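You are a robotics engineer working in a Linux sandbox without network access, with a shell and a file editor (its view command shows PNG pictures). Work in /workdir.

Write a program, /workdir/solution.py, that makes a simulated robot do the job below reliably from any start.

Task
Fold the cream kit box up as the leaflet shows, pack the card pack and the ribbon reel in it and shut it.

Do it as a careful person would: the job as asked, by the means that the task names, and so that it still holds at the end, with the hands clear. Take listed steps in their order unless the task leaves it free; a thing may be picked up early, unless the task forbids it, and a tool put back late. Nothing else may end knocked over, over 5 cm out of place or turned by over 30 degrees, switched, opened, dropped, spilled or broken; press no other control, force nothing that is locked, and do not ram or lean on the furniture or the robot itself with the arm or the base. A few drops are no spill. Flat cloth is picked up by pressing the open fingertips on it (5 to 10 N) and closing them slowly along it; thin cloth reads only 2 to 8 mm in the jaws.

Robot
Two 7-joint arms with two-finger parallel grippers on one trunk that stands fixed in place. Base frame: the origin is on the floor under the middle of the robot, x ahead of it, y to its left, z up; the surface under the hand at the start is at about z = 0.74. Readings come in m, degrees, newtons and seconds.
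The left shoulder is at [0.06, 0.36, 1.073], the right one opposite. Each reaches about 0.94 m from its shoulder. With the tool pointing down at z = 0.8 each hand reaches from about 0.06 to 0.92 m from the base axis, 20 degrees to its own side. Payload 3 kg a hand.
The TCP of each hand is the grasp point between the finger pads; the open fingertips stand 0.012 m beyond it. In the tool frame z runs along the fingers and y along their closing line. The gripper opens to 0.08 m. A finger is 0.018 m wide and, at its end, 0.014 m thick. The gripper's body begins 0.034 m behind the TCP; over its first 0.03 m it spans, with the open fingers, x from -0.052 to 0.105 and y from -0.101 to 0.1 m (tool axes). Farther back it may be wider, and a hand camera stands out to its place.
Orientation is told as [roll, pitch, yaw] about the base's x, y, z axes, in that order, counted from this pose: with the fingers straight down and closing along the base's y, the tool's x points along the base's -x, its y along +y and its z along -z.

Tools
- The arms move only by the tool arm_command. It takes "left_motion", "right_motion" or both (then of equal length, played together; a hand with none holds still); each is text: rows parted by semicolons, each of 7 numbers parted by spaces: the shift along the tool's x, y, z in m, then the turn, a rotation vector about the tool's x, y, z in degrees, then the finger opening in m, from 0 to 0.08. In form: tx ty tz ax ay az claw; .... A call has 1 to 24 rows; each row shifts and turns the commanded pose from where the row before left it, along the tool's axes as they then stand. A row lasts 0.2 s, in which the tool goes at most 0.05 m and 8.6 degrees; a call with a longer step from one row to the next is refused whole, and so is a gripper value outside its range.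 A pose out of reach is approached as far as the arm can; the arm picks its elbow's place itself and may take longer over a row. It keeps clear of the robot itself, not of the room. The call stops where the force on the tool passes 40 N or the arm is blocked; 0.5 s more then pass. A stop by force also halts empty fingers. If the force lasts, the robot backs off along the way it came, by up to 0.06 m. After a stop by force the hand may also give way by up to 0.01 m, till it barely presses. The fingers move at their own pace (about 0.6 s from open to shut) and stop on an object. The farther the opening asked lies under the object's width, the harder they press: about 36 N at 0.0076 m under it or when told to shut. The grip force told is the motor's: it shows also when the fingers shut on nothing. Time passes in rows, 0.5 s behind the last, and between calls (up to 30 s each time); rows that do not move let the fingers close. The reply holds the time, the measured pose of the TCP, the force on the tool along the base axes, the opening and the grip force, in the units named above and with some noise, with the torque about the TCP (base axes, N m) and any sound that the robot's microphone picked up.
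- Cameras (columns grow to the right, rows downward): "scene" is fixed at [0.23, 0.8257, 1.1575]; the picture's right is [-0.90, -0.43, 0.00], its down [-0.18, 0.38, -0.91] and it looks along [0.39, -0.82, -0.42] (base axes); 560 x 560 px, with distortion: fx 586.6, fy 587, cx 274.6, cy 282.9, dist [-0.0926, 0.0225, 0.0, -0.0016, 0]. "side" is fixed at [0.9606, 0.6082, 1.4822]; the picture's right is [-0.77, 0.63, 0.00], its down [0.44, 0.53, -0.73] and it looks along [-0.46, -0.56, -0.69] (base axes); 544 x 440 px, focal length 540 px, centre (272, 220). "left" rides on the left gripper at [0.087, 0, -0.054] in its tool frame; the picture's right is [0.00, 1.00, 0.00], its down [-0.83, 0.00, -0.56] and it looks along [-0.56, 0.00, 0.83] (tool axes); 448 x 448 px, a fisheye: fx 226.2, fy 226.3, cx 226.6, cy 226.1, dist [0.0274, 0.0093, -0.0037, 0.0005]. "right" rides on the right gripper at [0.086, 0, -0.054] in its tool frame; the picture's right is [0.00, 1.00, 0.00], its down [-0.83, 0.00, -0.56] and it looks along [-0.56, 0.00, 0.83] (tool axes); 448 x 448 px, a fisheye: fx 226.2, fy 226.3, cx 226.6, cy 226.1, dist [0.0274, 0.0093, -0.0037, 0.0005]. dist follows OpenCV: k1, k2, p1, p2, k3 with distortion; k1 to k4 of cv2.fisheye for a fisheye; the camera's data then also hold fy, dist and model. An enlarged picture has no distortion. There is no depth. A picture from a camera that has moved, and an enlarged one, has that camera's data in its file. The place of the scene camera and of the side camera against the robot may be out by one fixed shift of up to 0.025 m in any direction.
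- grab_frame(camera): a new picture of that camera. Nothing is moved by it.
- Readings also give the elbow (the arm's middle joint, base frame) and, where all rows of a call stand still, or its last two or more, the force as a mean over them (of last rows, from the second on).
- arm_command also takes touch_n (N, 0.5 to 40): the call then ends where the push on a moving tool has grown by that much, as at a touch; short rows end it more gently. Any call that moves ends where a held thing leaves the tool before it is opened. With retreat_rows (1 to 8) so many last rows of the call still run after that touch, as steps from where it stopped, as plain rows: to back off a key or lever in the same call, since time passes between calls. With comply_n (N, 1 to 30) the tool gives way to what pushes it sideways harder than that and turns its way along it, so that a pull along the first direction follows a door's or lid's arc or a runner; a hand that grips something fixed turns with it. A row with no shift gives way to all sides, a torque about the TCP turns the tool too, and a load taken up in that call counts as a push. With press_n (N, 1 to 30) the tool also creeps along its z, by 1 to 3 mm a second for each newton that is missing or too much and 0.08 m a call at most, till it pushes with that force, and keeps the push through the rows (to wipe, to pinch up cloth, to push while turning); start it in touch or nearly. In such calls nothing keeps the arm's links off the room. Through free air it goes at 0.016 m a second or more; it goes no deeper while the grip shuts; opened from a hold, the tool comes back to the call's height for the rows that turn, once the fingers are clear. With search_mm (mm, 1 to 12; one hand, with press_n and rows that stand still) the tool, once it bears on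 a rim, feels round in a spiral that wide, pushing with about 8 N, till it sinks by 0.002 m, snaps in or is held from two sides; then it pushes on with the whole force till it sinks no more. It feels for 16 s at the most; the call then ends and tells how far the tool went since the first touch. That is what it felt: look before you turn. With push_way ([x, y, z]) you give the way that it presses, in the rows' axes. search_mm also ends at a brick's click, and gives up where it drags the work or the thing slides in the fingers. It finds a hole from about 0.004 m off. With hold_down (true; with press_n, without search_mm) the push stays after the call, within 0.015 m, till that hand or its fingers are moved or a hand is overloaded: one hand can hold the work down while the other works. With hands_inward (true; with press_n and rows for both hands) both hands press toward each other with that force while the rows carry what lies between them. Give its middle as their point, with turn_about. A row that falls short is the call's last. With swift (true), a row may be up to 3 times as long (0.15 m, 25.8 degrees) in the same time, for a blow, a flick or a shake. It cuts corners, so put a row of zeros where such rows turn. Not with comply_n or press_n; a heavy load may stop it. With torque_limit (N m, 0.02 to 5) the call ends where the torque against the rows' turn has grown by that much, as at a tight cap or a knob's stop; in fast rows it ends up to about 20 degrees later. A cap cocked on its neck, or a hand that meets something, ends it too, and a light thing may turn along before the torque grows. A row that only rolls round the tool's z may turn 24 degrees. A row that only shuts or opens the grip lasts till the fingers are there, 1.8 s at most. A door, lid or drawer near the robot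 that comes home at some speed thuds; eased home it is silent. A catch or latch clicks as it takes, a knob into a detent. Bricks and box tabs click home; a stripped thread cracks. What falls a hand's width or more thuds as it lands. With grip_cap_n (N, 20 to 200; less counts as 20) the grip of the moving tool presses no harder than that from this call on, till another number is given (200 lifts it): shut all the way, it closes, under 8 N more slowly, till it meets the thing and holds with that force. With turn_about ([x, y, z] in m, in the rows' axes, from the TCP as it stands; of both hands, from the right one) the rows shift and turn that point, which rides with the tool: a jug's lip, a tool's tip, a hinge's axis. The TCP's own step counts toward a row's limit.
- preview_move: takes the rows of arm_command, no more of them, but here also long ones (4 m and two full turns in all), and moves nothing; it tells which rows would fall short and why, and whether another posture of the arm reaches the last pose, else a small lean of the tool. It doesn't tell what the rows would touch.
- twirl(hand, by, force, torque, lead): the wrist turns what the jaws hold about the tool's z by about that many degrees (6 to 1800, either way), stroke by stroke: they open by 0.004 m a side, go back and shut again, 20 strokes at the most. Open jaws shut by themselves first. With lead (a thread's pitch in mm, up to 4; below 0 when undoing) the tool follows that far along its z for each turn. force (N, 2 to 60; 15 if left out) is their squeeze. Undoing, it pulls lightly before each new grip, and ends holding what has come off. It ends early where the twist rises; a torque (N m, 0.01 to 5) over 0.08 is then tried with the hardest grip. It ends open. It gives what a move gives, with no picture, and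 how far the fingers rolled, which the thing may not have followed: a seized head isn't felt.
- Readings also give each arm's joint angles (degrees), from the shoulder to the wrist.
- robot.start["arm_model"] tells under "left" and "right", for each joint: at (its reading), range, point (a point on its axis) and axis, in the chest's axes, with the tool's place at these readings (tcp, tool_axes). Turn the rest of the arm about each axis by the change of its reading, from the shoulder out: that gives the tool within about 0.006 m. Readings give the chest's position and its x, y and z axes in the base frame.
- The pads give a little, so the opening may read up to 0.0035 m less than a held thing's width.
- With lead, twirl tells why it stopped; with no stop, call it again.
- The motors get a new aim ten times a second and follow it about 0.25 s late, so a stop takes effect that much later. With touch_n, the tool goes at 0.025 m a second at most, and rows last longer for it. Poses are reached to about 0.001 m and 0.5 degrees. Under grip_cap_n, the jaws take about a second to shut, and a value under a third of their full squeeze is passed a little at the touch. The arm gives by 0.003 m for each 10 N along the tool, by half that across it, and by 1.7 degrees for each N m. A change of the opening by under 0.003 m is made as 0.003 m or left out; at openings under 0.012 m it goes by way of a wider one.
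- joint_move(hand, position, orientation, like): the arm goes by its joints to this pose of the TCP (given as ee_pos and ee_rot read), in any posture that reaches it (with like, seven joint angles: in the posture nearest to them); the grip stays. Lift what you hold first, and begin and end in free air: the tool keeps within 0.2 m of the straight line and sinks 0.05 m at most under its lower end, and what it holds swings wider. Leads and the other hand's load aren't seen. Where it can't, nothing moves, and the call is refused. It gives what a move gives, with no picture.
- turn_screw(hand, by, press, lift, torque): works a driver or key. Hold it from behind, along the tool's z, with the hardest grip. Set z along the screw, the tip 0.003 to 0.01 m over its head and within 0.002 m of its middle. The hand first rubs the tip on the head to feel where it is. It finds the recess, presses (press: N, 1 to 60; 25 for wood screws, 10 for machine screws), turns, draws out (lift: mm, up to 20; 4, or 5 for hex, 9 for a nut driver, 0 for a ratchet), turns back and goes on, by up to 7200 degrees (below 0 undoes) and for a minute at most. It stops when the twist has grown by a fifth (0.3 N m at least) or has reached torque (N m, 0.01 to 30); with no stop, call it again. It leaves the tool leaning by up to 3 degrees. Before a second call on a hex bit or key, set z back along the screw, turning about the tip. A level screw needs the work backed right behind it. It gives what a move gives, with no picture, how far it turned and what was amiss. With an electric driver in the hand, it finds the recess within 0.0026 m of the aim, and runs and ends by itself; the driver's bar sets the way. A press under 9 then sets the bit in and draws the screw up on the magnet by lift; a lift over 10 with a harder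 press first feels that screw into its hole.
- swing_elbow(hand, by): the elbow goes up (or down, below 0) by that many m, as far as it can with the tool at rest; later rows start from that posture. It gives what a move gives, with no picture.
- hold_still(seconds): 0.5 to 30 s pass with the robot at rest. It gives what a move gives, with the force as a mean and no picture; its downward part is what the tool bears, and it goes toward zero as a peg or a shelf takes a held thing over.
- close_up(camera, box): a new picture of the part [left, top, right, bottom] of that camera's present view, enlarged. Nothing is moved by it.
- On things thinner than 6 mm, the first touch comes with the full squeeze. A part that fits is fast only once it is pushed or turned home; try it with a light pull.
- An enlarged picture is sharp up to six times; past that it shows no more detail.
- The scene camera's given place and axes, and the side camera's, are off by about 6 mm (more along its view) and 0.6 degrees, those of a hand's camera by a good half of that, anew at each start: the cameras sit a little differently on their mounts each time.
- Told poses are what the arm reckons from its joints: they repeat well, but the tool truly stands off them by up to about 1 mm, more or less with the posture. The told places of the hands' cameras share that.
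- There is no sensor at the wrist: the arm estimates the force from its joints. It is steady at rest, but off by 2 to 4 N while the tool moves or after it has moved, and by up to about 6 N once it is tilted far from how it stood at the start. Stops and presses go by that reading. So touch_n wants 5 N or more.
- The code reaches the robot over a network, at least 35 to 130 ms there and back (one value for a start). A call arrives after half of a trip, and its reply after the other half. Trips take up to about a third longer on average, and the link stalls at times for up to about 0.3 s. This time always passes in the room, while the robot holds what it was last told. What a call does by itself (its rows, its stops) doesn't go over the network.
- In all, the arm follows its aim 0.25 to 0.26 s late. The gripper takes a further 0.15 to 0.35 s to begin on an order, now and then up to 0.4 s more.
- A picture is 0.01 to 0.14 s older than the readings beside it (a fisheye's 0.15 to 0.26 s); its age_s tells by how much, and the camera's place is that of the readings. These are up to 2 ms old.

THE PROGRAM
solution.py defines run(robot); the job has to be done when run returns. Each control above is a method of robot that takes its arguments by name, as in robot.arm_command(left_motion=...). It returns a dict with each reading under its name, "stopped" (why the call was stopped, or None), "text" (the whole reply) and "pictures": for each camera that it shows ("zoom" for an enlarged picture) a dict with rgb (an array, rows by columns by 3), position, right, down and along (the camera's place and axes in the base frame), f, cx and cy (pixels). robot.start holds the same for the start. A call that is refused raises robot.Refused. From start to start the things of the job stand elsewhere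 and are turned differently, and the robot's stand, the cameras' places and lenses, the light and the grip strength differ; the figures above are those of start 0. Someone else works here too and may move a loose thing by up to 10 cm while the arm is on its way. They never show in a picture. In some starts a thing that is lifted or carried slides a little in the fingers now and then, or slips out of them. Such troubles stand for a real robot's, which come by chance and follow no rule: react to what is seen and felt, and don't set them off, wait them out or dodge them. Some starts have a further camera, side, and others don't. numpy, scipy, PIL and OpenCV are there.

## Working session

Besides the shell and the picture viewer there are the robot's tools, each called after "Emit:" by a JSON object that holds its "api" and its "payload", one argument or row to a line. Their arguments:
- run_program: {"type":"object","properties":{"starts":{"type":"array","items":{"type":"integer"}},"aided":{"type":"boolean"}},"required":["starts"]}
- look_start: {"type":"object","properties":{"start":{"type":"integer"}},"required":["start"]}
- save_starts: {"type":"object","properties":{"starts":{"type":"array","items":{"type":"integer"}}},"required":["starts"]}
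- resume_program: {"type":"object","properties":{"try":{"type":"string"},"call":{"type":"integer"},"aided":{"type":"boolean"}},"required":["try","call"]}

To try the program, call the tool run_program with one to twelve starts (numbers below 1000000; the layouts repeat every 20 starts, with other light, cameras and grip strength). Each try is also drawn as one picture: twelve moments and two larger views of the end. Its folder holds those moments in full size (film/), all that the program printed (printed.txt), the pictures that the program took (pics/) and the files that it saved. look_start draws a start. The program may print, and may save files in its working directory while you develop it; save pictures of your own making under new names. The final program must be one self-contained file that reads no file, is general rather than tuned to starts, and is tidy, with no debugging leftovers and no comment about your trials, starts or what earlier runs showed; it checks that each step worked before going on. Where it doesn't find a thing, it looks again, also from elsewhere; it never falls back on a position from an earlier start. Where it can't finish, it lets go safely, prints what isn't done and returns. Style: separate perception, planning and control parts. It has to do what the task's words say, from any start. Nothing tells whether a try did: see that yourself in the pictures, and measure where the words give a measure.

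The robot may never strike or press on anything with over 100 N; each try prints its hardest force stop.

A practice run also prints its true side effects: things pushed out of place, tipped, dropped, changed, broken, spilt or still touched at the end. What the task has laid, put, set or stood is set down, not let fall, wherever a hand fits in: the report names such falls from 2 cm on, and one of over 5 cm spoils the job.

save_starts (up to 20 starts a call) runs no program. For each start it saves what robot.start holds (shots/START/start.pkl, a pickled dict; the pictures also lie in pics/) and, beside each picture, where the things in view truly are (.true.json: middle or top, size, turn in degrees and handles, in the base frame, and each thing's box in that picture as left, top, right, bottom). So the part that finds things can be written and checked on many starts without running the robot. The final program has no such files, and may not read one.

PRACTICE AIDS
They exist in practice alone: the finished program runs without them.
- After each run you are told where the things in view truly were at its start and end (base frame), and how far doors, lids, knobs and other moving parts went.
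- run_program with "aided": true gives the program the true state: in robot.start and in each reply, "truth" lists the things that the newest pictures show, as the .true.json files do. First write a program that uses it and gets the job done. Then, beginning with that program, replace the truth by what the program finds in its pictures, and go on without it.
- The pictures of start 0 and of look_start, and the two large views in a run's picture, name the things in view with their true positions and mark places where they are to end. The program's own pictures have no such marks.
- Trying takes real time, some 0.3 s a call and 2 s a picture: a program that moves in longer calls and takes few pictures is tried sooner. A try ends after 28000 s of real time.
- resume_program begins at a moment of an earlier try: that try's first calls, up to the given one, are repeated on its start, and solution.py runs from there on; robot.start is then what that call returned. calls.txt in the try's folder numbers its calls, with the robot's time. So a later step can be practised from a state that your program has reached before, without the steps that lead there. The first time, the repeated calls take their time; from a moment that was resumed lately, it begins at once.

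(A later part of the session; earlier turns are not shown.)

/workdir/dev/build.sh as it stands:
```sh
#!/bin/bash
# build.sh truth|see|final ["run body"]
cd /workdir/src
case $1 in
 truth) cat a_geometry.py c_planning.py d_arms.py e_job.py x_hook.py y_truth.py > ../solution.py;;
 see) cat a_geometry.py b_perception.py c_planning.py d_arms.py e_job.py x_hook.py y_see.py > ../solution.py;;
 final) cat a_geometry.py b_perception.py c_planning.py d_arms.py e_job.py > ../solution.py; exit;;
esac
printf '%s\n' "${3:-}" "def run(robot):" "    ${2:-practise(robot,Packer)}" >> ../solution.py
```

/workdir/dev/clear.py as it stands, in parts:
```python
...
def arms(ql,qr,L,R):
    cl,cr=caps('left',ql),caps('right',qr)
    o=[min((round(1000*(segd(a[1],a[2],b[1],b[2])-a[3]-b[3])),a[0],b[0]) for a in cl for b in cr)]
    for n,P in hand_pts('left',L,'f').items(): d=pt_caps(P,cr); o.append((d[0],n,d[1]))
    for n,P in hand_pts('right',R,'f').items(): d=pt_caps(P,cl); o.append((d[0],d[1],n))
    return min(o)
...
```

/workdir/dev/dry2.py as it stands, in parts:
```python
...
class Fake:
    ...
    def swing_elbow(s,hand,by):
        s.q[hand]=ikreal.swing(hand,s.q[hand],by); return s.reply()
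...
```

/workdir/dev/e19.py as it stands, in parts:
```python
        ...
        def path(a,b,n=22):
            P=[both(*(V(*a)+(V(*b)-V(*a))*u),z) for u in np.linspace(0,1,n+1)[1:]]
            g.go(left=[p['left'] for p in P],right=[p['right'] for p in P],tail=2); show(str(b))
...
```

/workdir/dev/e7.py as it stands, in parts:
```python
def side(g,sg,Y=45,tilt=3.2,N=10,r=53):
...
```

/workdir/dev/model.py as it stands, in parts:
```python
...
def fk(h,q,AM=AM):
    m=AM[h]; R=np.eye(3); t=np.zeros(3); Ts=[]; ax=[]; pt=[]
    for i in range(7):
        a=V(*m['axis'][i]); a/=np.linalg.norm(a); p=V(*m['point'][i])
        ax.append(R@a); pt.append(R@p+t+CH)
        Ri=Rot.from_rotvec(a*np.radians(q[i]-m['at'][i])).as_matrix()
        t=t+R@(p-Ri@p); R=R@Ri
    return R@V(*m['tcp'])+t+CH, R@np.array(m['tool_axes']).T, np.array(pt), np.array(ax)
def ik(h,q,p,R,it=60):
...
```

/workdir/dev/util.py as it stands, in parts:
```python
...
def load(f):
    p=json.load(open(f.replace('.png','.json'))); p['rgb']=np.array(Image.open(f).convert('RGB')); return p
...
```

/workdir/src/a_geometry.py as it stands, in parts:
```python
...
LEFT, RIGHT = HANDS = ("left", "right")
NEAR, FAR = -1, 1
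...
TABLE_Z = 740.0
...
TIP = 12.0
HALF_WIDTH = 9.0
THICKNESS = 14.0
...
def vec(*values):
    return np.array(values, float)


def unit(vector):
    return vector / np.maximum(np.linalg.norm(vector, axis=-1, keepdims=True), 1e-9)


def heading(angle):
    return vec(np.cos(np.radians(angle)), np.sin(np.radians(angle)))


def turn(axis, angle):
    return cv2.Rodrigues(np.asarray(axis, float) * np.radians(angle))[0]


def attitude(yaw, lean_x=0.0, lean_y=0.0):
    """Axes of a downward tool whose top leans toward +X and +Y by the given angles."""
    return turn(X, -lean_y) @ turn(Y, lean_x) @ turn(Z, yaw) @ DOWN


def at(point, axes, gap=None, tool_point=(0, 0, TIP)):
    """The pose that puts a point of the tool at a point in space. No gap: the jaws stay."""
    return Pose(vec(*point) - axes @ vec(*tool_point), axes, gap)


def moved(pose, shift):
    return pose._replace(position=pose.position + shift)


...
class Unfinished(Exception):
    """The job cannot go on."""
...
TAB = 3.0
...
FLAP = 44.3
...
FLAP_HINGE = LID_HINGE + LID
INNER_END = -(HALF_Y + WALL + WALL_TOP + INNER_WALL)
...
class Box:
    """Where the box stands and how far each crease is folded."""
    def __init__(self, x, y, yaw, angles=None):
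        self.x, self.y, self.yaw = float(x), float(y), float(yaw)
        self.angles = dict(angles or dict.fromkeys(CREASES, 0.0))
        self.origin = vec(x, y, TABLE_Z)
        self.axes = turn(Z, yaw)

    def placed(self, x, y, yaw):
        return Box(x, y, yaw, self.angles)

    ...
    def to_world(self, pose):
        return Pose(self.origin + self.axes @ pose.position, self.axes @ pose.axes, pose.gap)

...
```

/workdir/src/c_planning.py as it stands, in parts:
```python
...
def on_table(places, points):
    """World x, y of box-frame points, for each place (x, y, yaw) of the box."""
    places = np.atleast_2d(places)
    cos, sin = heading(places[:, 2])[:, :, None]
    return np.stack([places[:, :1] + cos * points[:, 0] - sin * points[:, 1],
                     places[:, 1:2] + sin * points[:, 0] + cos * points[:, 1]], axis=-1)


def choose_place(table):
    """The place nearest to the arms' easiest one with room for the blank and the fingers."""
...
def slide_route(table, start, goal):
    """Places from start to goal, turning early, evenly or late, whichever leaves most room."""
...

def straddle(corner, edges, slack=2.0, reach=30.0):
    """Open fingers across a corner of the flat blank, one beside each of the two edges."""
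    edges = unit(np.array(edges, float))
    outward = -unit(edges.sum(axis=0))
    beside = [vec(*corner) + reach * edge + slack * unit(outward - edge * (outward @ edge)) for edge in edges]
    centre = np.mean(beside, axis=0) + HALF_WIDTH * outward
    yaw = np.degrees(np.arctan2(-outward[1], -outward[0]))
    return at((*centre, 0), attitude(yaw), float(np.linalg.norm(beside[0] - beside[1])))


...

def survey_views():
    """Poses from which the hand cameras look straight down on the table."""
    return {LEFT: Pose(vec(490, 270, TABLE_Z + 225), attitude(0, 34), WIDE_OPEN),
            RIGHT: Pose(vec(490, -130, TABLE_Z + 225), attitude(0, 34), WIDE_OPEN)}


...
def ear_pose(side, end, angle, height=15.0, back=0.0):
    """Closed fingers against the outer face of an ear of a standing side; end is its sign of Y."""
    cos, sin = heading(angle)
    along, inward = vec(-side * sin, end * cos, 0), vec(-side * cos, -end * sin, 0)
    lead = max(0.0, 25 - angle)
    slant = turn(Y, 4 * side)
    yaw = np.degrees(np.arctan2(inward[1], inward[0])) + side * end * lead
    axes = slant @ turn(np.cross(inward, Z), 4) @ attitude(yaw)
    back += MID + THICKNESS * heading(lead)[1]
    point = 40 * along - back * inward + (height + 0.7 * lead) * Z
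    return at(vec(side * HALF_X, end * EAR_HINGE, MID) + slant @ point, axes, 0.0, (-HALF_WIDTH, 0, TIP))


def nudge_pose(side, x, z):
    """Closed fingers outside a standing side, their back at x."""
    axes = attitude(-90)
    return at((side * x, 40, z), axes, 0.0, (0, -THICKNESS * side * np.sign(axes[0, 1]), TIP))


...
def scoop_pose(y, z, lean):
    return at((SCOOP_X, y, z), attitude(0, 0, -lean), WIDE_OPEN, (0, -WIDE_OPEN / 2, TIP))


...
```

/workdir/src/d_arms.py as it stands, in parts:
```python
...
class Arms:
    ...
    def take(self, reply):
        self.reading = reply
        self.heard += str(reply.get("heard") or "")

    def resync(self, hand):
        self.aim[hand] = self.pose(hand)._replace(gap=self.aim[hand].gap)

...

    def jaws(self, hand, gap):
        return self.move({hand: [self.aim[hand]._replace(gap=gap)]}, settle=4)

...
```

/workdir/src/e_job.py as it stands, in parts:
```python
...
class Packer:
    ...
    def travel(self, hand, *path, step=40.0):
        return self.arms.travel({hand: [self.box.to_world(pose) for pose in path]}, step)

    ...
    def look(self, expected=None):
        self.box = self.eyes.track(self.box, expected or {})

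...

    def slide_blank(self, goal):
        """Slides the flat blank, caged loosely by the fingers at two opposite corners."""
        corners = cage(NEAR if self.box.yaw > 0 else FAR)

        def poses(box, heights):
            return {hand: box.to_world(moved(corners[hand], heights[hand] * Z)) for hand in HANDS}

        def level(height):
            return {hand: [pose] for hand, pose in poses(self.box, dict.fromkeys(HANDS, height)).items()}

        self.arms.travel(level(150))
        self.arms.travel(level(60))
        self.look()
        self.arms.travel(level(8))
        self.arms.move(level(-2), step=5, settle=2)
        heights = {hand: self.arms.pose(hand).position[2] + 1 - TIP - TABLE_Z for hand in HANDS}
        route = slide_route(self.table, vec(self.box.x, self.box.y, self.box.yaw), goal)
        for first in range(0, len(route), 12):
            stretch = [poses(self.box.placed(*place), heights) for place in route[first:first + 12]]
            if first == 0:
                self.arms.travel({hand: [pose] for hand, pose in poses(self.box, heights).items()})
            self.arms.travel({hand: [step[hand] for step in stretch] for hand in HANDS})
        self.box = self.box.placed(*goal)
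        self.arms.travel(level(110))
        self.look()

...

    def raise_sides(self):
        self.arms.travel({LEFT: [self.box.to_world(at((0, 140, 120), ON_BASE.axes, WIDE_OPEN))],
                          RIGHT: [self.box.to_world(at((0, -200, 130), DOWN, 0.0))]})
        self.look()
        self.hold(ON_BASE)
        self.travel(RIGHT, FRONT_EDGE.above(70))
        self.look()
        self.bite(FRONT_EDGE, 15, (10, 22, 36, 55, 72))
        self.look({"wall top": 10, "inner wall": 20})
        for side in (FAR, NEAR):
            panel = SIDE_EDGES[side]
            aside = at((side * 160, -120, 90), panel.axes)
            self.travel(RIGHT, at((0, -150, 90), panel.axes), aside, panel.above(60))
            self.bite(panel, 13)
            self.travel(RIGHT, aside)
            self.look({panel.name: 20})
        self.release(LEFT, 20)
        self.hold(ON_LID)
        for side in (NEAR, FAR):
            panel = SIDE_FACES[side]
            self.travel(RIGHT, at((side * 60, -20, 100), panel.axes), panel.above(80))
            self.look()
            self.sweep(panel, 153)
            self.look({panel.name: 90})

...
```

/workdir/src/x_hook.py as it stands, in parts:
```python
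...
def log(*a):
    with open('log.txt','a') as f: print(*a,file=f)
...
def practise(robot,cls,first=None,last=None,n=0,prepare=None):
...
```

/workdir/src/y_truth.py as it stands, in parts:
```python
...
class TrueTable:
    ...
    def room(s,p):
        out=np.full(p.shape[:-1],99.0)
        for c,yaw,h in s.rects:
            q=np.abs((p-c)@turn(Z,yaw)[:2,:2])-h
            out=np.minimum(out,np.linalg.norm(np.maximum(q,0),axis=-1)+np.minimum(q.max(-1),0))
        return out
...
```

View /workdir/dev/m.png

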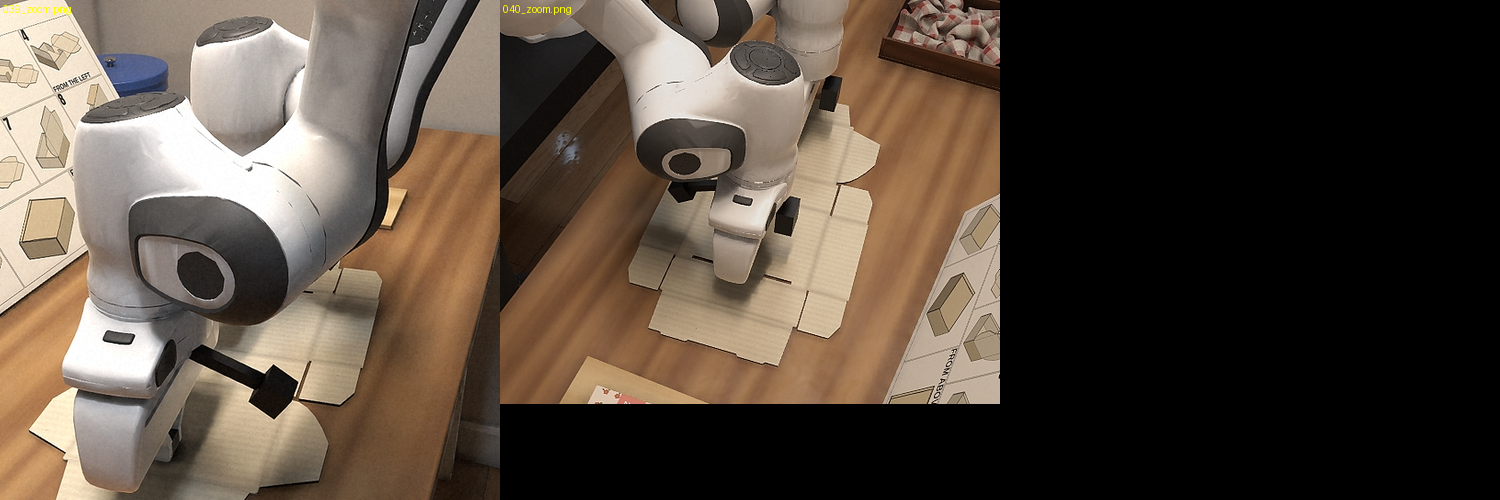

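```bash
cd /workdir; ls runs/053_start1/pics | head -12 | tr '\n' ' '; cat > dev/ikfit.py <<'E'
import os
os.environ['OMP_NUM_THREADS']=os.environ['OPENBLAS_NUM_THREADS']='1'
import sys,pickle; sys.path.insert(0,'/workdir/dev')
from clear import *
def data(d):
    C=[c for c in pickle.load(open(f'/workdir/runs/{d}/rec.pkl','rb')) if c[1]=='arm_command']; out=[]
    for a,b in zip(C[:-1],C[1:]):
        for h in ('left','right'):
            if h+'_motion' in b[2] and not b[3]['stopped']:
                out.append((b[0],h,np.array(a[3][h+'_joint angles']),np.array([[float(v) for v in r.split()] for r in b[2][h+'_motion'].split(';')]),np.array(b[3][h+'_joint angles']),b[3]['t']-a[3]['t']))
    return out
def null(h,q):
    c,C,pt,ax=fk(h,q); J=np.vstack([np.cross(ax,c-pt).T,ax.T]); n=np.linalg.svd(J)[2][-1]; return n*np.sign(n[2])
if __name__=='__main__':
    for n,h,q0,rows,q1,dt in data(sys.argv[1]):
        q=q0.copy(); p,R,_,_=fk(h,q)
        for r in rows:
            p=p+R@r[:3]; R=R@Rot.from_rotvec(r[3:6],degrees=True).as_matrix(); q,e=ik(h,q,p,R)
        d=(q1-q)@null(h,q)
        if abs(d)>1.5 or n%15==0: print(n,h[0],len(rows),f'{dt:.1f}',np.round(q1).astype(int),'moved',np.abs(q1-q0).max().round(),'null',d.round(1),null(h,q).round(1))
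E
python3 dev/ikfit.py 053_start15
```

```text
000_left.json 000_left.png 000_right.json 000_right.png 000_scene.json 000_scene.png 000_side.json 000_side.png 002_left.json 002_left.png 003_right.json 003_right.png 14 l 3 1.4 [  -3   23   -6  147   15   10 -150] moved 10.0 null 1.7 [-0.5 -0.   0.3  0.  -0.7 -0.1  0.5]
15 l 5 1.6 [  -3   25   -6  146   15    9 -150] moved 2.0 null 0.2 [-0.4 -0.   0.3  0.  -0.7 -0.   0.5]
15 r 5 1.6 [ 36  27  11 141 -23  13  21] moved 2.0 null -0.1 [-0.5  0.1  0.3 -0.  -0.7  0.1  0.5]
18 l 4 1.3 [   9    3  -14  153    2   24 -134] moved 21.0 null 4.1 [-0.7 -0.   0.7  0.  -0.1 -0.   0.1]
18 r 4 1.3 [ 21   3  26 154  -3  24   3] moved 22.0 null -3.1 [-0.7  0.   0.7 -0.  -0.1  0.   0.1]
21 l 24 5.8 [ 12  -2  -8 157  53  35  -8] moved 127.0 null 1.9 [-0.7  0.   0.7 -0.   0.   0.  -0. ]
25 l 5 1.9 [ 24  20  -1 148  94  34  22] moved 30.0 null -5.6 [-0.7  0.   0.7 -0.  -0.1 -0.2 -0. ]
45 r 3 1.2 [ 26  46  14 104  -5  22  40] moved 6.0 null -0.2 [-0.4  0.1  0.4 -0.  -0.7  0.   0.5]
60 r 24 6.3 [ -23   26   59  147  -44   17 -105] moved 135.0 null -1.2 [-0.4  0.3  0.3 -0.1 -0.7  0.2  0.5]
61 r 8 2.3 [ 11  28  44 142 -50  14 -80] moved 34.0 null 1.9 [-0.4  0.2  0.4 -0.1 -0.6  0.2  0.4]
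102 r 14 3.7 [  8  20  36 134 -23  31 -27] moved 72.0 null 2.0 [-0.6  0.2  0.6 -0.  -0.4  0.1  0.3]
105 r 24 5.4 [ 18  38  25 119 -22  28 -25] moved 72.0 null -0.6 [-0.5  0.1  0.4 -0.  -0.6  0.1  0.4]
106 r 15 3.6 [ 33  39  13 114 -14  28  22] moved 48.0 null 2.3 [-0.5  0.1  0.5 -0.  -0.6  0.1  0.4]
120 r 8 2.5 [  2  23  42 133 -29  33 -24] moved 58.0 null 2.1 [-0.6  0.2  0.5 -0.  -0.5  0.1  0.3]
130 l 11 3.9 [-28 -45  92 174  90  38 -50] moved 93.0 null 165.7 [-0.3 -0.   0.5  0.   0.7 -0.  -0.5]
```

```bash
cd /workdir; python3 - <<'E'
p='src/c_planning.py'; s=open(p).read()
a=s.index('def straddle'); b=s.index('def survey_views')
s=s[:a]+'''def straddle(box, corner, edges, reach, slack=2.0):
    """Open fingers across a corner of the flat blank, one beside each of the two edges.

    The hand leans over the blank, and its camera is kept off the leaflet's side.
    """
    edges = unit(np.array(edges, float))
    inward = unit(edges.sum(axis=0))
    beside = [vec(*corner, 0) + reach * edge - slack * unit(inward - edge * (inward @ edge)) for edge in edges]
    facing = -1 if (box.axes @ inward)[0] < -0.6 else 1
    axes = turn(np.cross(Z, inward), 12) @ attitude(np.degrees(np.arctan2(facing * inward[1], facing * inward[0])))
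    return at(np.mean(beside, axis=0), axes, float(np.linalg.norm(beside[0] - beside[1])),
              (-facing * HALF_WIDTH, 0, TIP))


def pushing_poses(box, goal):
    """A hand astride a corner at each end of the blank, on the side that end is pushed from."""
    ends = np.array([(0, INNER_END - TAB), (0, FLAP_HINGE + FLAP)])
    front, back = (on_table(goal, ends) - on_table(box.place, ends))[0] @ heading((box.yaw + goal[2]) / 2)
    right, left = (NEAR if own + other / 3 > 0 else FAR for own, other in ((front, back), (back, front)))
    return {RIGHT: straddle(box, (right * 81, ends[0, 1]), [(right * 0.053, 1, 0), (-right, 0, 0)], 33),
            LEFT: straddle(box, (left * 65.3, ends[1, 1]), [(left * 0.264, -1, 0), (-left, 0, 0)], 25)}


'''+s[b:]
s=s.replace('''    slant = turn(Y, 4 * side)
    yaw =''','''    slant = turn(Y, 4 * side)
    spare = turn(Y, np.interp(angle, (10, 70), (12, 0)) if (side, end) == (NEAR, 1) else 0)
    yaw =''').replace("axes = slant @ turn(np.cross(inward, Z), 4)","axes = spare @ slant @ turn(np.cross(inward, Z), 4)")
s=s.replace('''    axes = attitude(-90)
    return at((side * x, 40, z), axes, 0.0, (0, -THICKNESS * side * np.sign(axes[0, 1]), TIP))''','''    return at((side * x, 10, z), attitude(-90, -6 * side), 0.0, (0, -THICKNESS * side, TIP))''')
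open(p,'w').write(s)
p='src/a_geometry.py'; s=open(p).read()
s=s.replace("        self.origin = vec(x, y, TABLE_Z)\n","        self.place = vec(x, y, yaw)\n        self.origin = vec(x, y, TABLE_Z)\n")
open(p,'w').write(s)
p='src/d_arms.py'; s=open(p).read()
s=s.replace('''    def jaws(self''','''    def raise_elbow(self, hand):
        """Brings the arm back to its upright posture, clear of the other arm and of the room."""
        self.take(self.robot.swing_elbow(hand=hand, by=0.25))
        self.resync(hand)

    def jaws(self''')
open(p,'w').write(s)
p='src/e_job.py'; s=open(p).read()
a=s.index('    def slide_blank'); b=s.index('    def raise_sides')
s=s[:a]+'''    def slide_blank(self, goal, height):
        """Pushes the flat blank by two of its corners, the fingertips just above the table."""
        corners = pushing_poses(self.box, goal)

        def paths(places, z):
            return {hand: [self.box.placed(*place).to_world(moved(corners[hand], z * Z)) for place in places]
                    for hand in HANDS}

        self.arms.travel(paths([self.box.place], 130))
        self.look()
        self.arms.travel(paths([self.box.place], 12))
        self.arms.travel(paths([self.box.place], height), step=5)
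        route = slide_route(self.table, self.box.place, goal)
        for first in range(0, len(route), 14):
            self.arms.travel(paths(route[first:first + 14], height))
        self.box = self.box.placed(*goal)
        self.arms.travel(paths([goal], 110))
        self.look()

    def place_blank(self):
        goal = choose_place(self.table)
        for height in (1.2, 0.8, 0.4, 0.0):
            if np.all(np.abs(self.box.place - goal) < (7, 7, 3)):
                return
            self.slide_blank(goal, height)
        raise Unfinished("the blank could not be slid to where it can be folded")

'''+s[b:]
open(p,'w').write(s)
E
cat > dev/ikreal.py <<'E'
from clear import *
def step(h,q,p,R): return ik(h,q,p,R,it=8)
def swing(h,q,by):
    p,R,pt,ax=fk(h,q); z0=pt[3][2]; lo,hi=np.array(AM[h]['range']).T
    for _ in range(60):
        c,C,pt,ax=fk(h,q); J=np.vstack([np.cross(ax,c-pt).T,ax.T]); n=np.linalg.svd(J)[2][-1]
        d=(fk(h,q+n)[2][3][2]-pt[3][2]); q1,e=ik(h,q+3*n*np.sign(d),p,R,it=5)
        if e>1e-3 or fk(h,q1)[2][3][2]<pt[3][2]+1e-4 or pt[3][2]>z0+by: break
        q=q1
    return q
E
python3 - <<'E'
exec(open('/workdir/src/a_geometry.py').read()+open('/workdir/src/c_planning.py').read())
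np.set_printoptions(precision=2,suppress=True)
print(attitude(-90)[:,1], nudge_pose(1,86.5,42).position, nudge_pose(-1,86.5,42).position)
for b in ((539,65,-14),(686,90,15),(623,159,29),(403,160,-19),(567,97,-27)):
    for h,p in pushing_poses(Box(*b),vec(490,90,0)).items(): print(b,h,p.position,p.axes[:,0],p.gap)
E
python3 dev/dry2.py 416 120 0 & python3 dev/dry2.py 545 70 0; wait
```

```text
[1. 0. 0.] [99.17 10.   55.4 ] [-99.17  10.    55.4 ]
(539, 65, -14) right [  70.71 -169.65   13.61] [ 0.67 -0.71  0.21] 50.64068324282836
(539, 65, -14) left [ 60.81 281.07  13.61] [-0.6  -0.77 -0.21] 42.0523614373458
(686, 90, 15) right [  70.71 -169.65   13.61] [-0.67  0.71 -0.21] 50.64068324282836
(686, 90, 15) left [ 60.81 281.07  13.61] [0.6  0.77 0.21] 42.0523614373458
(623, 159, 29) right [  70.71 -169.65   13.61] [-0.67  0.71 -0.21] 50.64068324282836
(623, 159, 29) left [ 60.81 281.07  13.61] [0.6  0.77 0.21] 42.0523614373458
(403, 160, -19) right [ -70.71 -169.65   13.61] [-0.67 -0.71  0.21] 50.64068324282836
(403, 160, -19) left [-60.81 281.07  13.61] [-0.6   0.77  0.21] 42.0523614373458
(567, 97, -27) right [  70.71 -169.65   13.61] [ 0.67 -0.71  0.21] 50.64068324282836
(567, 97, -27) left [ 60.81 281.07  13.61] [-0.6  -0.77 -0.21] 42.0523614373458
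#71 leaf(3,r,cam,fold_ears:160/fold_ear:83)
#96 leaf(3,l,cam,fold_ears:168/fold_ear:83)
#105 wall(-561,raise_front_wall:183)
#109 wall(-561,raise_front_wall:186)
#154 leaf(3,l,block,fold_wings:223/fold_wing:237/sweep:76)
#163 arms(25,fore2,l7,fold_wings:226)
#199 arms(5,w6,l7,crease_flap:247/bite:65)
#203 arms(-2,w6,l7,crease_flap:249/sweep:77)
#210 arms(19,w6,l7,raise_back_wall:253/release:39)
#255 arms(5,w6,l7,shut_lid:308)
[545.0, 70.0, 0.0] calls 255 t 632
#71 leaf(3,r,cam,fold_ears:160/fold_ear:83)
#90 lim(0,l4,fold_ears:168/fold_ear:82) err(34,l,fold_ears:168/fold_ear:82)
#96 leaf(3,l,cam,fold_ears:168/fold_ear:83)
#105 wall(-547,raise_front_wall:183)
#109 wall(-531,raise_front_wall:186)
#117 wall(-520,lock_front_wall:198)
#154 leaf(3,l,block,fold_wings:223/fold_wing:237/sweep:76)
#187 arms(18,w6,l7,crease_flap:243)
#199 arms(13,w6,l7,crease_flap:247/bite:65)
#203 arms(4,w6,l7,crease_flap:249/sweep:77)
#210 arms(15,w6,l7,raise_back_wall:253/release:39)
#255 arms(22,w6,l7,shut_lid:308) wall(-556,shut_lid:313)
[416.0, 120.0, 0.0] calls 255 t 632
```

```bash
cd /workdir; cat > /tmp/t.py <<'E'
def test(P):
    pass
def experiment(robot):
    practise(robot,Packer,last='slide')
    A=P.arms
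    def show(t,h): log(t,np.round(A.reading[h+'_joint angles']),np.round(np.array(A.reading[h+'_elbow'])*1000),A.pose(h).position,A.reading['t'],A.reading['text'][-100:].replace('\n',' ') if 'swing' in A.reading['text'] else '')
    P.travel(RIGHT,at((0,-150,150),attitude(90)))
    for h,pose in ((LEFT,at((45,290,110),attitude(-90))),(LEFT,at((-30,110,110),attitude(-30))),(RIGHT,scoop_pose(-195,70,38))):
        P.travel(h,pose); show('at',h)
        for by in (0.25,-0.02,-0.03,0.25):
            A.take(REC.swing_elbow(hand=h,by=by)); A.resync(h); show(by,h)
E
dev/build.sh truth "experiment(robot)" "$(cat /tmp/t.py)"
```

```text
(no output)
```

Emit:
{"api": "run_program", "payload": {
  "starts": [0,18],
  "aided": true
}}

```text
start 0: the program ran to its end; ended at 69 s after 39 calls; force stops 0; side effects: none; picture: runs/054_start0/film.png
truly, at the start (base frame, m): cream kit box middle [0.623, 0.159, 0.741], turned 29.0 degrees; card pack middle [0.593, -0.164, 0.756], turned -85.0 degrees; cream kit box inside top [0.623, 0.16, 0.743], turned 29.0 degrees; ribbon reel middle [0.723, -0.16, 0.756], turned -88.0 degrees; cream kit box right lid wing middle [0.622, 0.369, 0.741], turned to 0.0 degrees (shut 90.0, open 0.0); cream kit box right back ear middle [0.677, 0.295, 0.741], turned to 0.0 degrees (shut 90.0, open 0.0); cream kit box back wall middle [0.578, 0.24, 0.741], turned to -0.0 degrees (shut 90.0, open 0.0); cream kit box lid middle [0.535, 0.317, 0.741], turned to -0.0 degrees (shut 90.0, open 0.0); goods board middle [0.663, -0.162, 0.744], turned -88.0 degrees; cream kit box right side middle [0.722, 0.215, 0.741], turned to -0.0 degrees (shut 90.0, open 0.0); cream kit box lid flap middle [0.494, 0.39, 0.741], turned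 to 0.0 degrees (shut 90.0, open 0.0); cream kit box left lid wing middle [0.444, 0.27, 0.741], turned to 0.0 degrees (shut 90.0, open 0.0); cream kit box left back ear middle [0.48, 0.184, 0.741], turned to 0.0 degrees (shut 90.0, open 0.0); cream kit box right front ear middle [0.767, 0.134, 0.741], turned to -0.0 degrees (shut 90.0, open 0.0); cream kit box left side middle [0.525, 0.103, 0.741], turned to -0.0 degrees (shut 90.0, open 0.0); leaflet middle [0.901, 0.15, 0.873], turned -81.0 degrees
truly, at the end (base frame, m): cream kit box middle [0.49, 0.109, 0.741], turned 0.0 degrees; card pack middle [0.593, -0.164, 0.756], turned -85.0 degrees; cream kit box inside top [0.49, 0.11, 0.743], turned 0.0 degrees; ribbon reel middle [0.723, -0.16, 0.756], turned -88.0 degrees; cream kit box inner wall middle [0.491, -0.044, 0.742], turned to 0.0 degrees (shut 90.0, open 0.0); cream kit box wall top middle [0.491, -0.014, 0.742], turned to -0.0 degrees (shut 90.0, open 0.0); cream kit box back wall middle [0.489, 0.202, 0.741], turned to -0.0 degrees (shut 90.0, open 0.0); cream kit box front wall middle [0.491, 0.015, 0.742], turned to 0.0 degrees (shut 90.0, open 0.0); cream kit box left front ear middle [0.378, 0.015, 0.742], turned to 0.0 degrees (shut 90.0, open 0.0); cream kit box lid middle [0.489, 0.29, 0.742], turned to 0.0 degrees (shut 90.0, open 0.0); cream kit box left back ear middle [0.376, 0.201, 0.742], turned to 0.0 degrees (shut 90.0, open 0.0); cream kit box left lid wing middle [0.387, 0.292, 0.742], turned to 0.0 degrees (shut 90.0, open 0.0); cream kit box left side middle [0.377, 0.108, 0.742], turned to 0.0 degrees (shut 90.0, open 0.0); cream kit box right back ear middle [0.602, 0.202, 0.742], turned to 0.0 degrees (shut 90.0, open 0.0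); cream kit box right lid wing middle [0.59, 0.294, 0.742], turned to 0.0 degrees (shut 90.0, open 0.0); cream kit box lid flap middle [0.488, 0.373, 0.742], turned to -0.0 degrees (shut 90.0, open 0.0)
truly, parts that move: cream kit box right lid wing turns from 90 (shut) to 0 (open) degrees: 0 at the start, 0 to 0 on the way, 0 at the end; cream kit box right back ear turns from 90 (shut) to 0 (open) degrees: 0 at the start, 0 to 0 on the way, 0 at the end; cream kit box back wall turns from 90 (shut) to 0 (open) degrees: -0 at the start, -0 to -0 on the way, -0 at the end; cream kit box lid turns from 90 (shut) to 0 (open) degrees: -0 at the start, -0 to -0 on the way, 0 at the end; cream kit box right side turns from 90 (shut) to 0 (open) degrees: -0 at the start, -0 to -0 on the way, 0 at the end; cream kit box lid flap turns from 90 (shut) to 0 (open) degrees: 0 at the start, 0 to 0 on the way, -0 at the end; cream kit box left lid wing turns from 90 (shut) to 0 (open) degrees: 0 at the start, 0 to 0 on the way, 0 at the end; cream kit box left back ear turns from 90 (shut) to 0 (open) degrees: 0 at the start, 0 to 0 on the way, 0 at the end

start 18: the program ran to its end; ended at 65 s after 38 calls; force stops 0; side effects: none; picture: runs/054_start18/film.png
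truly, at the start (base frame, m): cream kit box middle [0.567, 0.097, 0.741], turned -27.0 degrees; card pack middle [0.659, -0.216, 0.756], turned 98.0 degrees; cream kit box inside top [0.568, 0.099, 0.743], turned -27.0 degrees; ribbon reel middle [0.529, -0.226, 0.756], turned 95.0 degrees; cream kit box back wall middle [0.61, 0.18, 0.741], turned to -0.0 degrees (shut 90.0, open 0.0); cream kit box left back ear middle [0.509, 0.231, 0.741], turned to 0.0 degrees (shut 90.0, open 0.0); cream kit box lid middle [0.65, 0.258, 0.741], turned to -0.0 degrees (shut 90.0, open 0.0); goods board middle [0.589, -0.222, 0.744], turned 95.0 degrees; cream kit box left side middle [0.466, 0.149, 0.741], turned to -0.0 degrees (shut 90.0, open 0.0); cream kit box right back ear middle [0.71, 0.127, 0.741], turned to 0.0 degrees (shut 90.0, open 0.0); cream kit box right side middle [0.667, 0.045, 0.741], turned to -0.0 degrees (shut 90.0, open 0.0); cream kit box left lid wing middle [0.561, 0.308, 0.741], turned to 0.0 degrees (shut 90.0, open 0.0); cream kit box right lid wing middle [0.742, 0.214, 0.741], turned to 0.0 degrees (shut 90.0, open 0.0); cream kit box front wall middle [0.524, 0.014, 0.741], turned to -0.0 degrees (shut 90.0, open 0.0); cream kit box left front ear middle [0.424, 0.067, 0.741], turned to -0.0 degrees (shut 90.0, open 0.0); cream kit box wall top middle [0.51, -0.012, 0.741], turned to -0.0 degrees (shut 90.0, open 0.0)
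truly, at the end (base frame, m): cream kit box middle [0.49, 0.09, 0.742], turned 0.0 degrees; card pack middle [0.659, -0.216, 0.756], turned 98.0 degrees; cream kit box inside top [0.49, 0.091, 0.743], turned 0.0 degrees; ribbon reel middle [0.529, -0.226, 0.756], turned 95.0 degrees; cream kit box inner wall middle [0.49, -0.063, 0.742], turned to 0.0 degrees (shut 90.0, open 0.0); cream kit box wall top middle [0.49, -0.033, 0.742], turned to -0.0 degrees (shut 90.0, open 0.0); cream kit box back wall middle [0.49, 0.183, 0.741], turned to -0.0 degrees (shut 90.0, open 0.0); cream kit box front wall middle [0.49, -0.004, 0.742], turned to 0.0 degrees (shut 90.0, open 0.0); cream kit box left front ear middle [0.377, -0.003, 0.742], turned to 0.0 degrees (shut 90.0, open 0.0); cream kit box lid middle [0.49, 0.271, 0.742], turned to 0.0 degrees (shut 90.0, open 0.0); cream kit box left back ear middle [0.377, 0.182, 0.742], turned to 0.0 degrees (shut 90.0, open 0.0); cream kit box left lid wing middle [0.388, 0.274, 0.742], turned to 0.0 degrees (shut 90.0, open 0.0); cream kit box left side middle [0.377, 0.089, 0.742], turned to 0.0 degrees (shut 90.0, open 0.0); cream kit box right back ear middle [0.603, 0.183, 0.742], turned to 0.0 degrees (shut 90.0, open 0.0); cream kit box right lid wing middle [0.591, 0.274, 0.742], turned to 0.0 degrees (shut 90.0, open 0.0); cream kit box lid flap middle [0.489, 0.354, 0.742], turned to 0.0 degrees (shut 90.0, open 0.0)
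truly, parts that move: cream kit box back wall turns from 90 (shut) to 0 (open) degrees: -0 at the start, -0 to -0 on the way, -0 at the end; cream kit box left back ear turns from 90 (shut) to 0 (open) degrees: 0 at the start, 0 to 0 on the way, 0 at the end; cream kit box lid turns from 90 (shut) to 0 (open) degrees: -0 at the start, -0 to -0 on the way, 0 at the end; cream kit box left side turns from 90 (shut) to 0 (open) degrees: -0 at the start, -0 to -0 on the way, 0 at the end; cream kit box right back ear turns from 90 (shut) to 0 (open) degrees: 0 at the start, 0 to 0 on the way, 0 at the end; cream kit box right side turns from 90 (shut) to 0 (open) degrees: -0 at the start, -0 to -0 on the way, 0 at the end; cream kit box left lid wing turns from 90 (shut) to 0 (open) degrees: 0 at the start, 0 to 0 on the way, 0 at the end; cream kit box right lid wing turns from 90 (shut) to 0 (open) degrees: 0 at the start, 0 to 0 on the way, 0 at the end
```

```bash
cd /workdir; for s in 0 18; do cat runs/054_start$s/log.txt | cut -c1-220; done
```

```text
== #0 t=0 find the box
  #3 survey (623.3,158.9,29.3)  
  #6 calib (623.3,159.0,29.4)  
  #9 calib (623.3,159.0,29.4)  
  goal [488. 108.   0.] 2
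== #9 t=10 slide the blank within reach
  #13 look (623.4,158.9,29.4)  
  #23 look (489.9,108.5,0.4)  
== #23 end (489.9,108.5,0.4) 
at [-14.  10.   9. 142.  -4.  28. -91.] [ 193.  380. 1371.] [533.1 399.5 862.6] 45.7 
   #26 ! left hand out of reach, approached as far as the arm can: row 1
0.25 [-14.  10.   9. 142.  -4.  28. -92.] [ 193.  380. 1371.] [533.1 399.5 862.6] 46.6 
-0.02 [-67.  20.  59. 141. -33.  33. -71.] [ 183.  471. 1354.] [533.3 399.6 862.6] 48.6 
-0.03 [-79.  33.  70. 139. -51.  41. -59.] [ 172.  537. 1323.] [533.5 399.7 862.9] 49.8 
   #29 ! left hand out of reach, approached as far as the arm can: row 1
0.25 [-41.  12.  35. 142. -14.  29. -84.] [ 190.  412. 1368.] [533.6 399.2 862.5] 51.5 
at [-20.   4.  38. 152.  -7.  25.  -5.] [ 161.  342. 1383.] [459.1 218.8 861.9] 53.9 
   #31 ! left hand out of reach, approached as far as the arm can: row 1
0.25 [-20.   4.  38. 152.  -6.  25.  -5.] [ 161.  342. 1383.] [459.1 218.8 862. ] 54.8 
-0.02 [-61.  18.  75. 150. -36.  30.  15.] [ 186.  423. 1368.] [459.2 218.9 862. ] 56.6 
-0.03 [-67.  30.  79. 148. -52.  39.  26.] [ 202.  486. 1339.] [459.3 218.8 862.3] 57.8 
   #34 ! left hand out of reach, approached as far as the arm can: row 1
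0.25 [-24.   5.  42. 152.  -7.  25.  -5.] [ 161.  344. 1383.] [459.3 218.5 862.1] 59.8 
at [ 15.  14.  20. 142.  86.  26. -47.] [ 200. -294. 1361.] [438.1 -62.1 844. ] 64.0 
   #36 ! right hand out of reach, approached as far as the arm can: row 1
0.25 [ 15.  14.  20. 142.  86.  26. -47.] [ 200. -294. 1361.] [438.2 -62.2 844. ] 64.9 
-0.02 [-21.  24.  57. 143.  76.  13. -44.] [ 241. -357. 1345.] [438.1 -62.3 843.2] 66.6 
-0.03 [-34.  34.  68. 146.  56.   3. -30.] [ 270. -410. 1318.] [438.5 -62.9 843.2] 67.9 
   #39 ! right hand out of reach, approached as far as the arm can: row 1
0.25 [-14.  20.  49. 143.  80.  18. -46.] [ 229. -337. 1352.] [438.4 -62.4 843.4] 69.3 
== #0 t=0 find the box
  #3 survey (566.9,97.1,-27.3)  
  #6 calib (567.0,97.1,-27.3)  
  #9 calib (567.0,97.1,-27.3)  
  goal [488.  92.   0.] 1
== #9 t=9 slide the blank within reach
  #13 look (567.0,97.0,-27.3)  
  #22 look (489.8,89.6,0.1)  
== #22 end (489.8,89.6,0.1) 
at [ 16.  10. -17. 142.   7.  28. -97.] [ 196.  348. 1370.] [534.4 380.1 861.6] 41.0 
   #25 ! left hand out of reach, approached as far as the arm can: row 1
0.25 [ 16.  10. -17. 142.   7.  28. -97.] [ 196.  347. 1370.] [534.5 380.1 861.6] 42.1 
-0.02 [  60.   21.  -59.  141.   34.   33. -116.] [ 197.  263. 1353.] [534.5 380.  861.6] 43.8 
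-0.03 [  72.   33.  -70.  139.   51.   41. -128.] [ 195.  198. 1323.] [534.6 379.9 861.5] 45.0 
   #28 ! left hand out of reach, approached as far as the arm can: row 1
0.25 [  36.   13.  -37.  142.   16.   29. -104.] [ 197.  321. 1367.] [534.4 380.4 861.5] 46.6 
at [ 60.   5. -37. 151.   7.  25. -13.] [ 150.  304. 1382.] [459.2 199.7 863.1] 49.0 
   #30 ! left hand out of reach, approached as far as the arm can: row 1
0.25 [ 60.   5. -37. 151.   7.  25. -13.] [ 150.  304. 1382.] [459.1 199.6 863.1] 49.9 
-0.02 [101.  19. -74. 149.  37.  31. -34.] [ 114.  223. 1365.] [458.9 199.3 862.7] 51.6 
-0.03 [107.  31. -78. 147.  53.  39. -45.] [  85.  168. 1336.] [459.  199.6 862.7] 52.8 
   #33 ! left hand out of reach, approached as far as the arm can: row 1
0.25 [ 78.   7. -54. 151.  14.  26. -18.] [ 143.  288. 1380.] [459.  199.8 862.4] 54.5 
at [-13.  17.  46. 144.  80.  21. -46.] [ 218. -336. 1358.] [438.3 -80.9 844.1] 58.5 
   #35 ! right hand out of reach, approached as far as the arm can: row 1
0.25 [  6.  14.  27. 144.  84.  26. -48.] [ 201. -309. 1363.] [438.  -81.2 844.4] 59.9 
-0.02 [-28.  24.  61. 145.  72.  13. -43.] [ 238. -373. 1346.] [437.8 -81.6 843.9] 61.5 
-0.03 [-39.  34.  70. 149.  50.   4. -27.] [ 263. -426. 1320.] [437.8 -81.7 843.9] 62.8 
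   #38 ! right hand out of reach, approached as far as the arm can: row 1
0.25 [ 11.  13.  21. 144.  85.  27. -48.] [ 197. -302. 1364.] [437.9 -81.1 844.2] 64.8 
```

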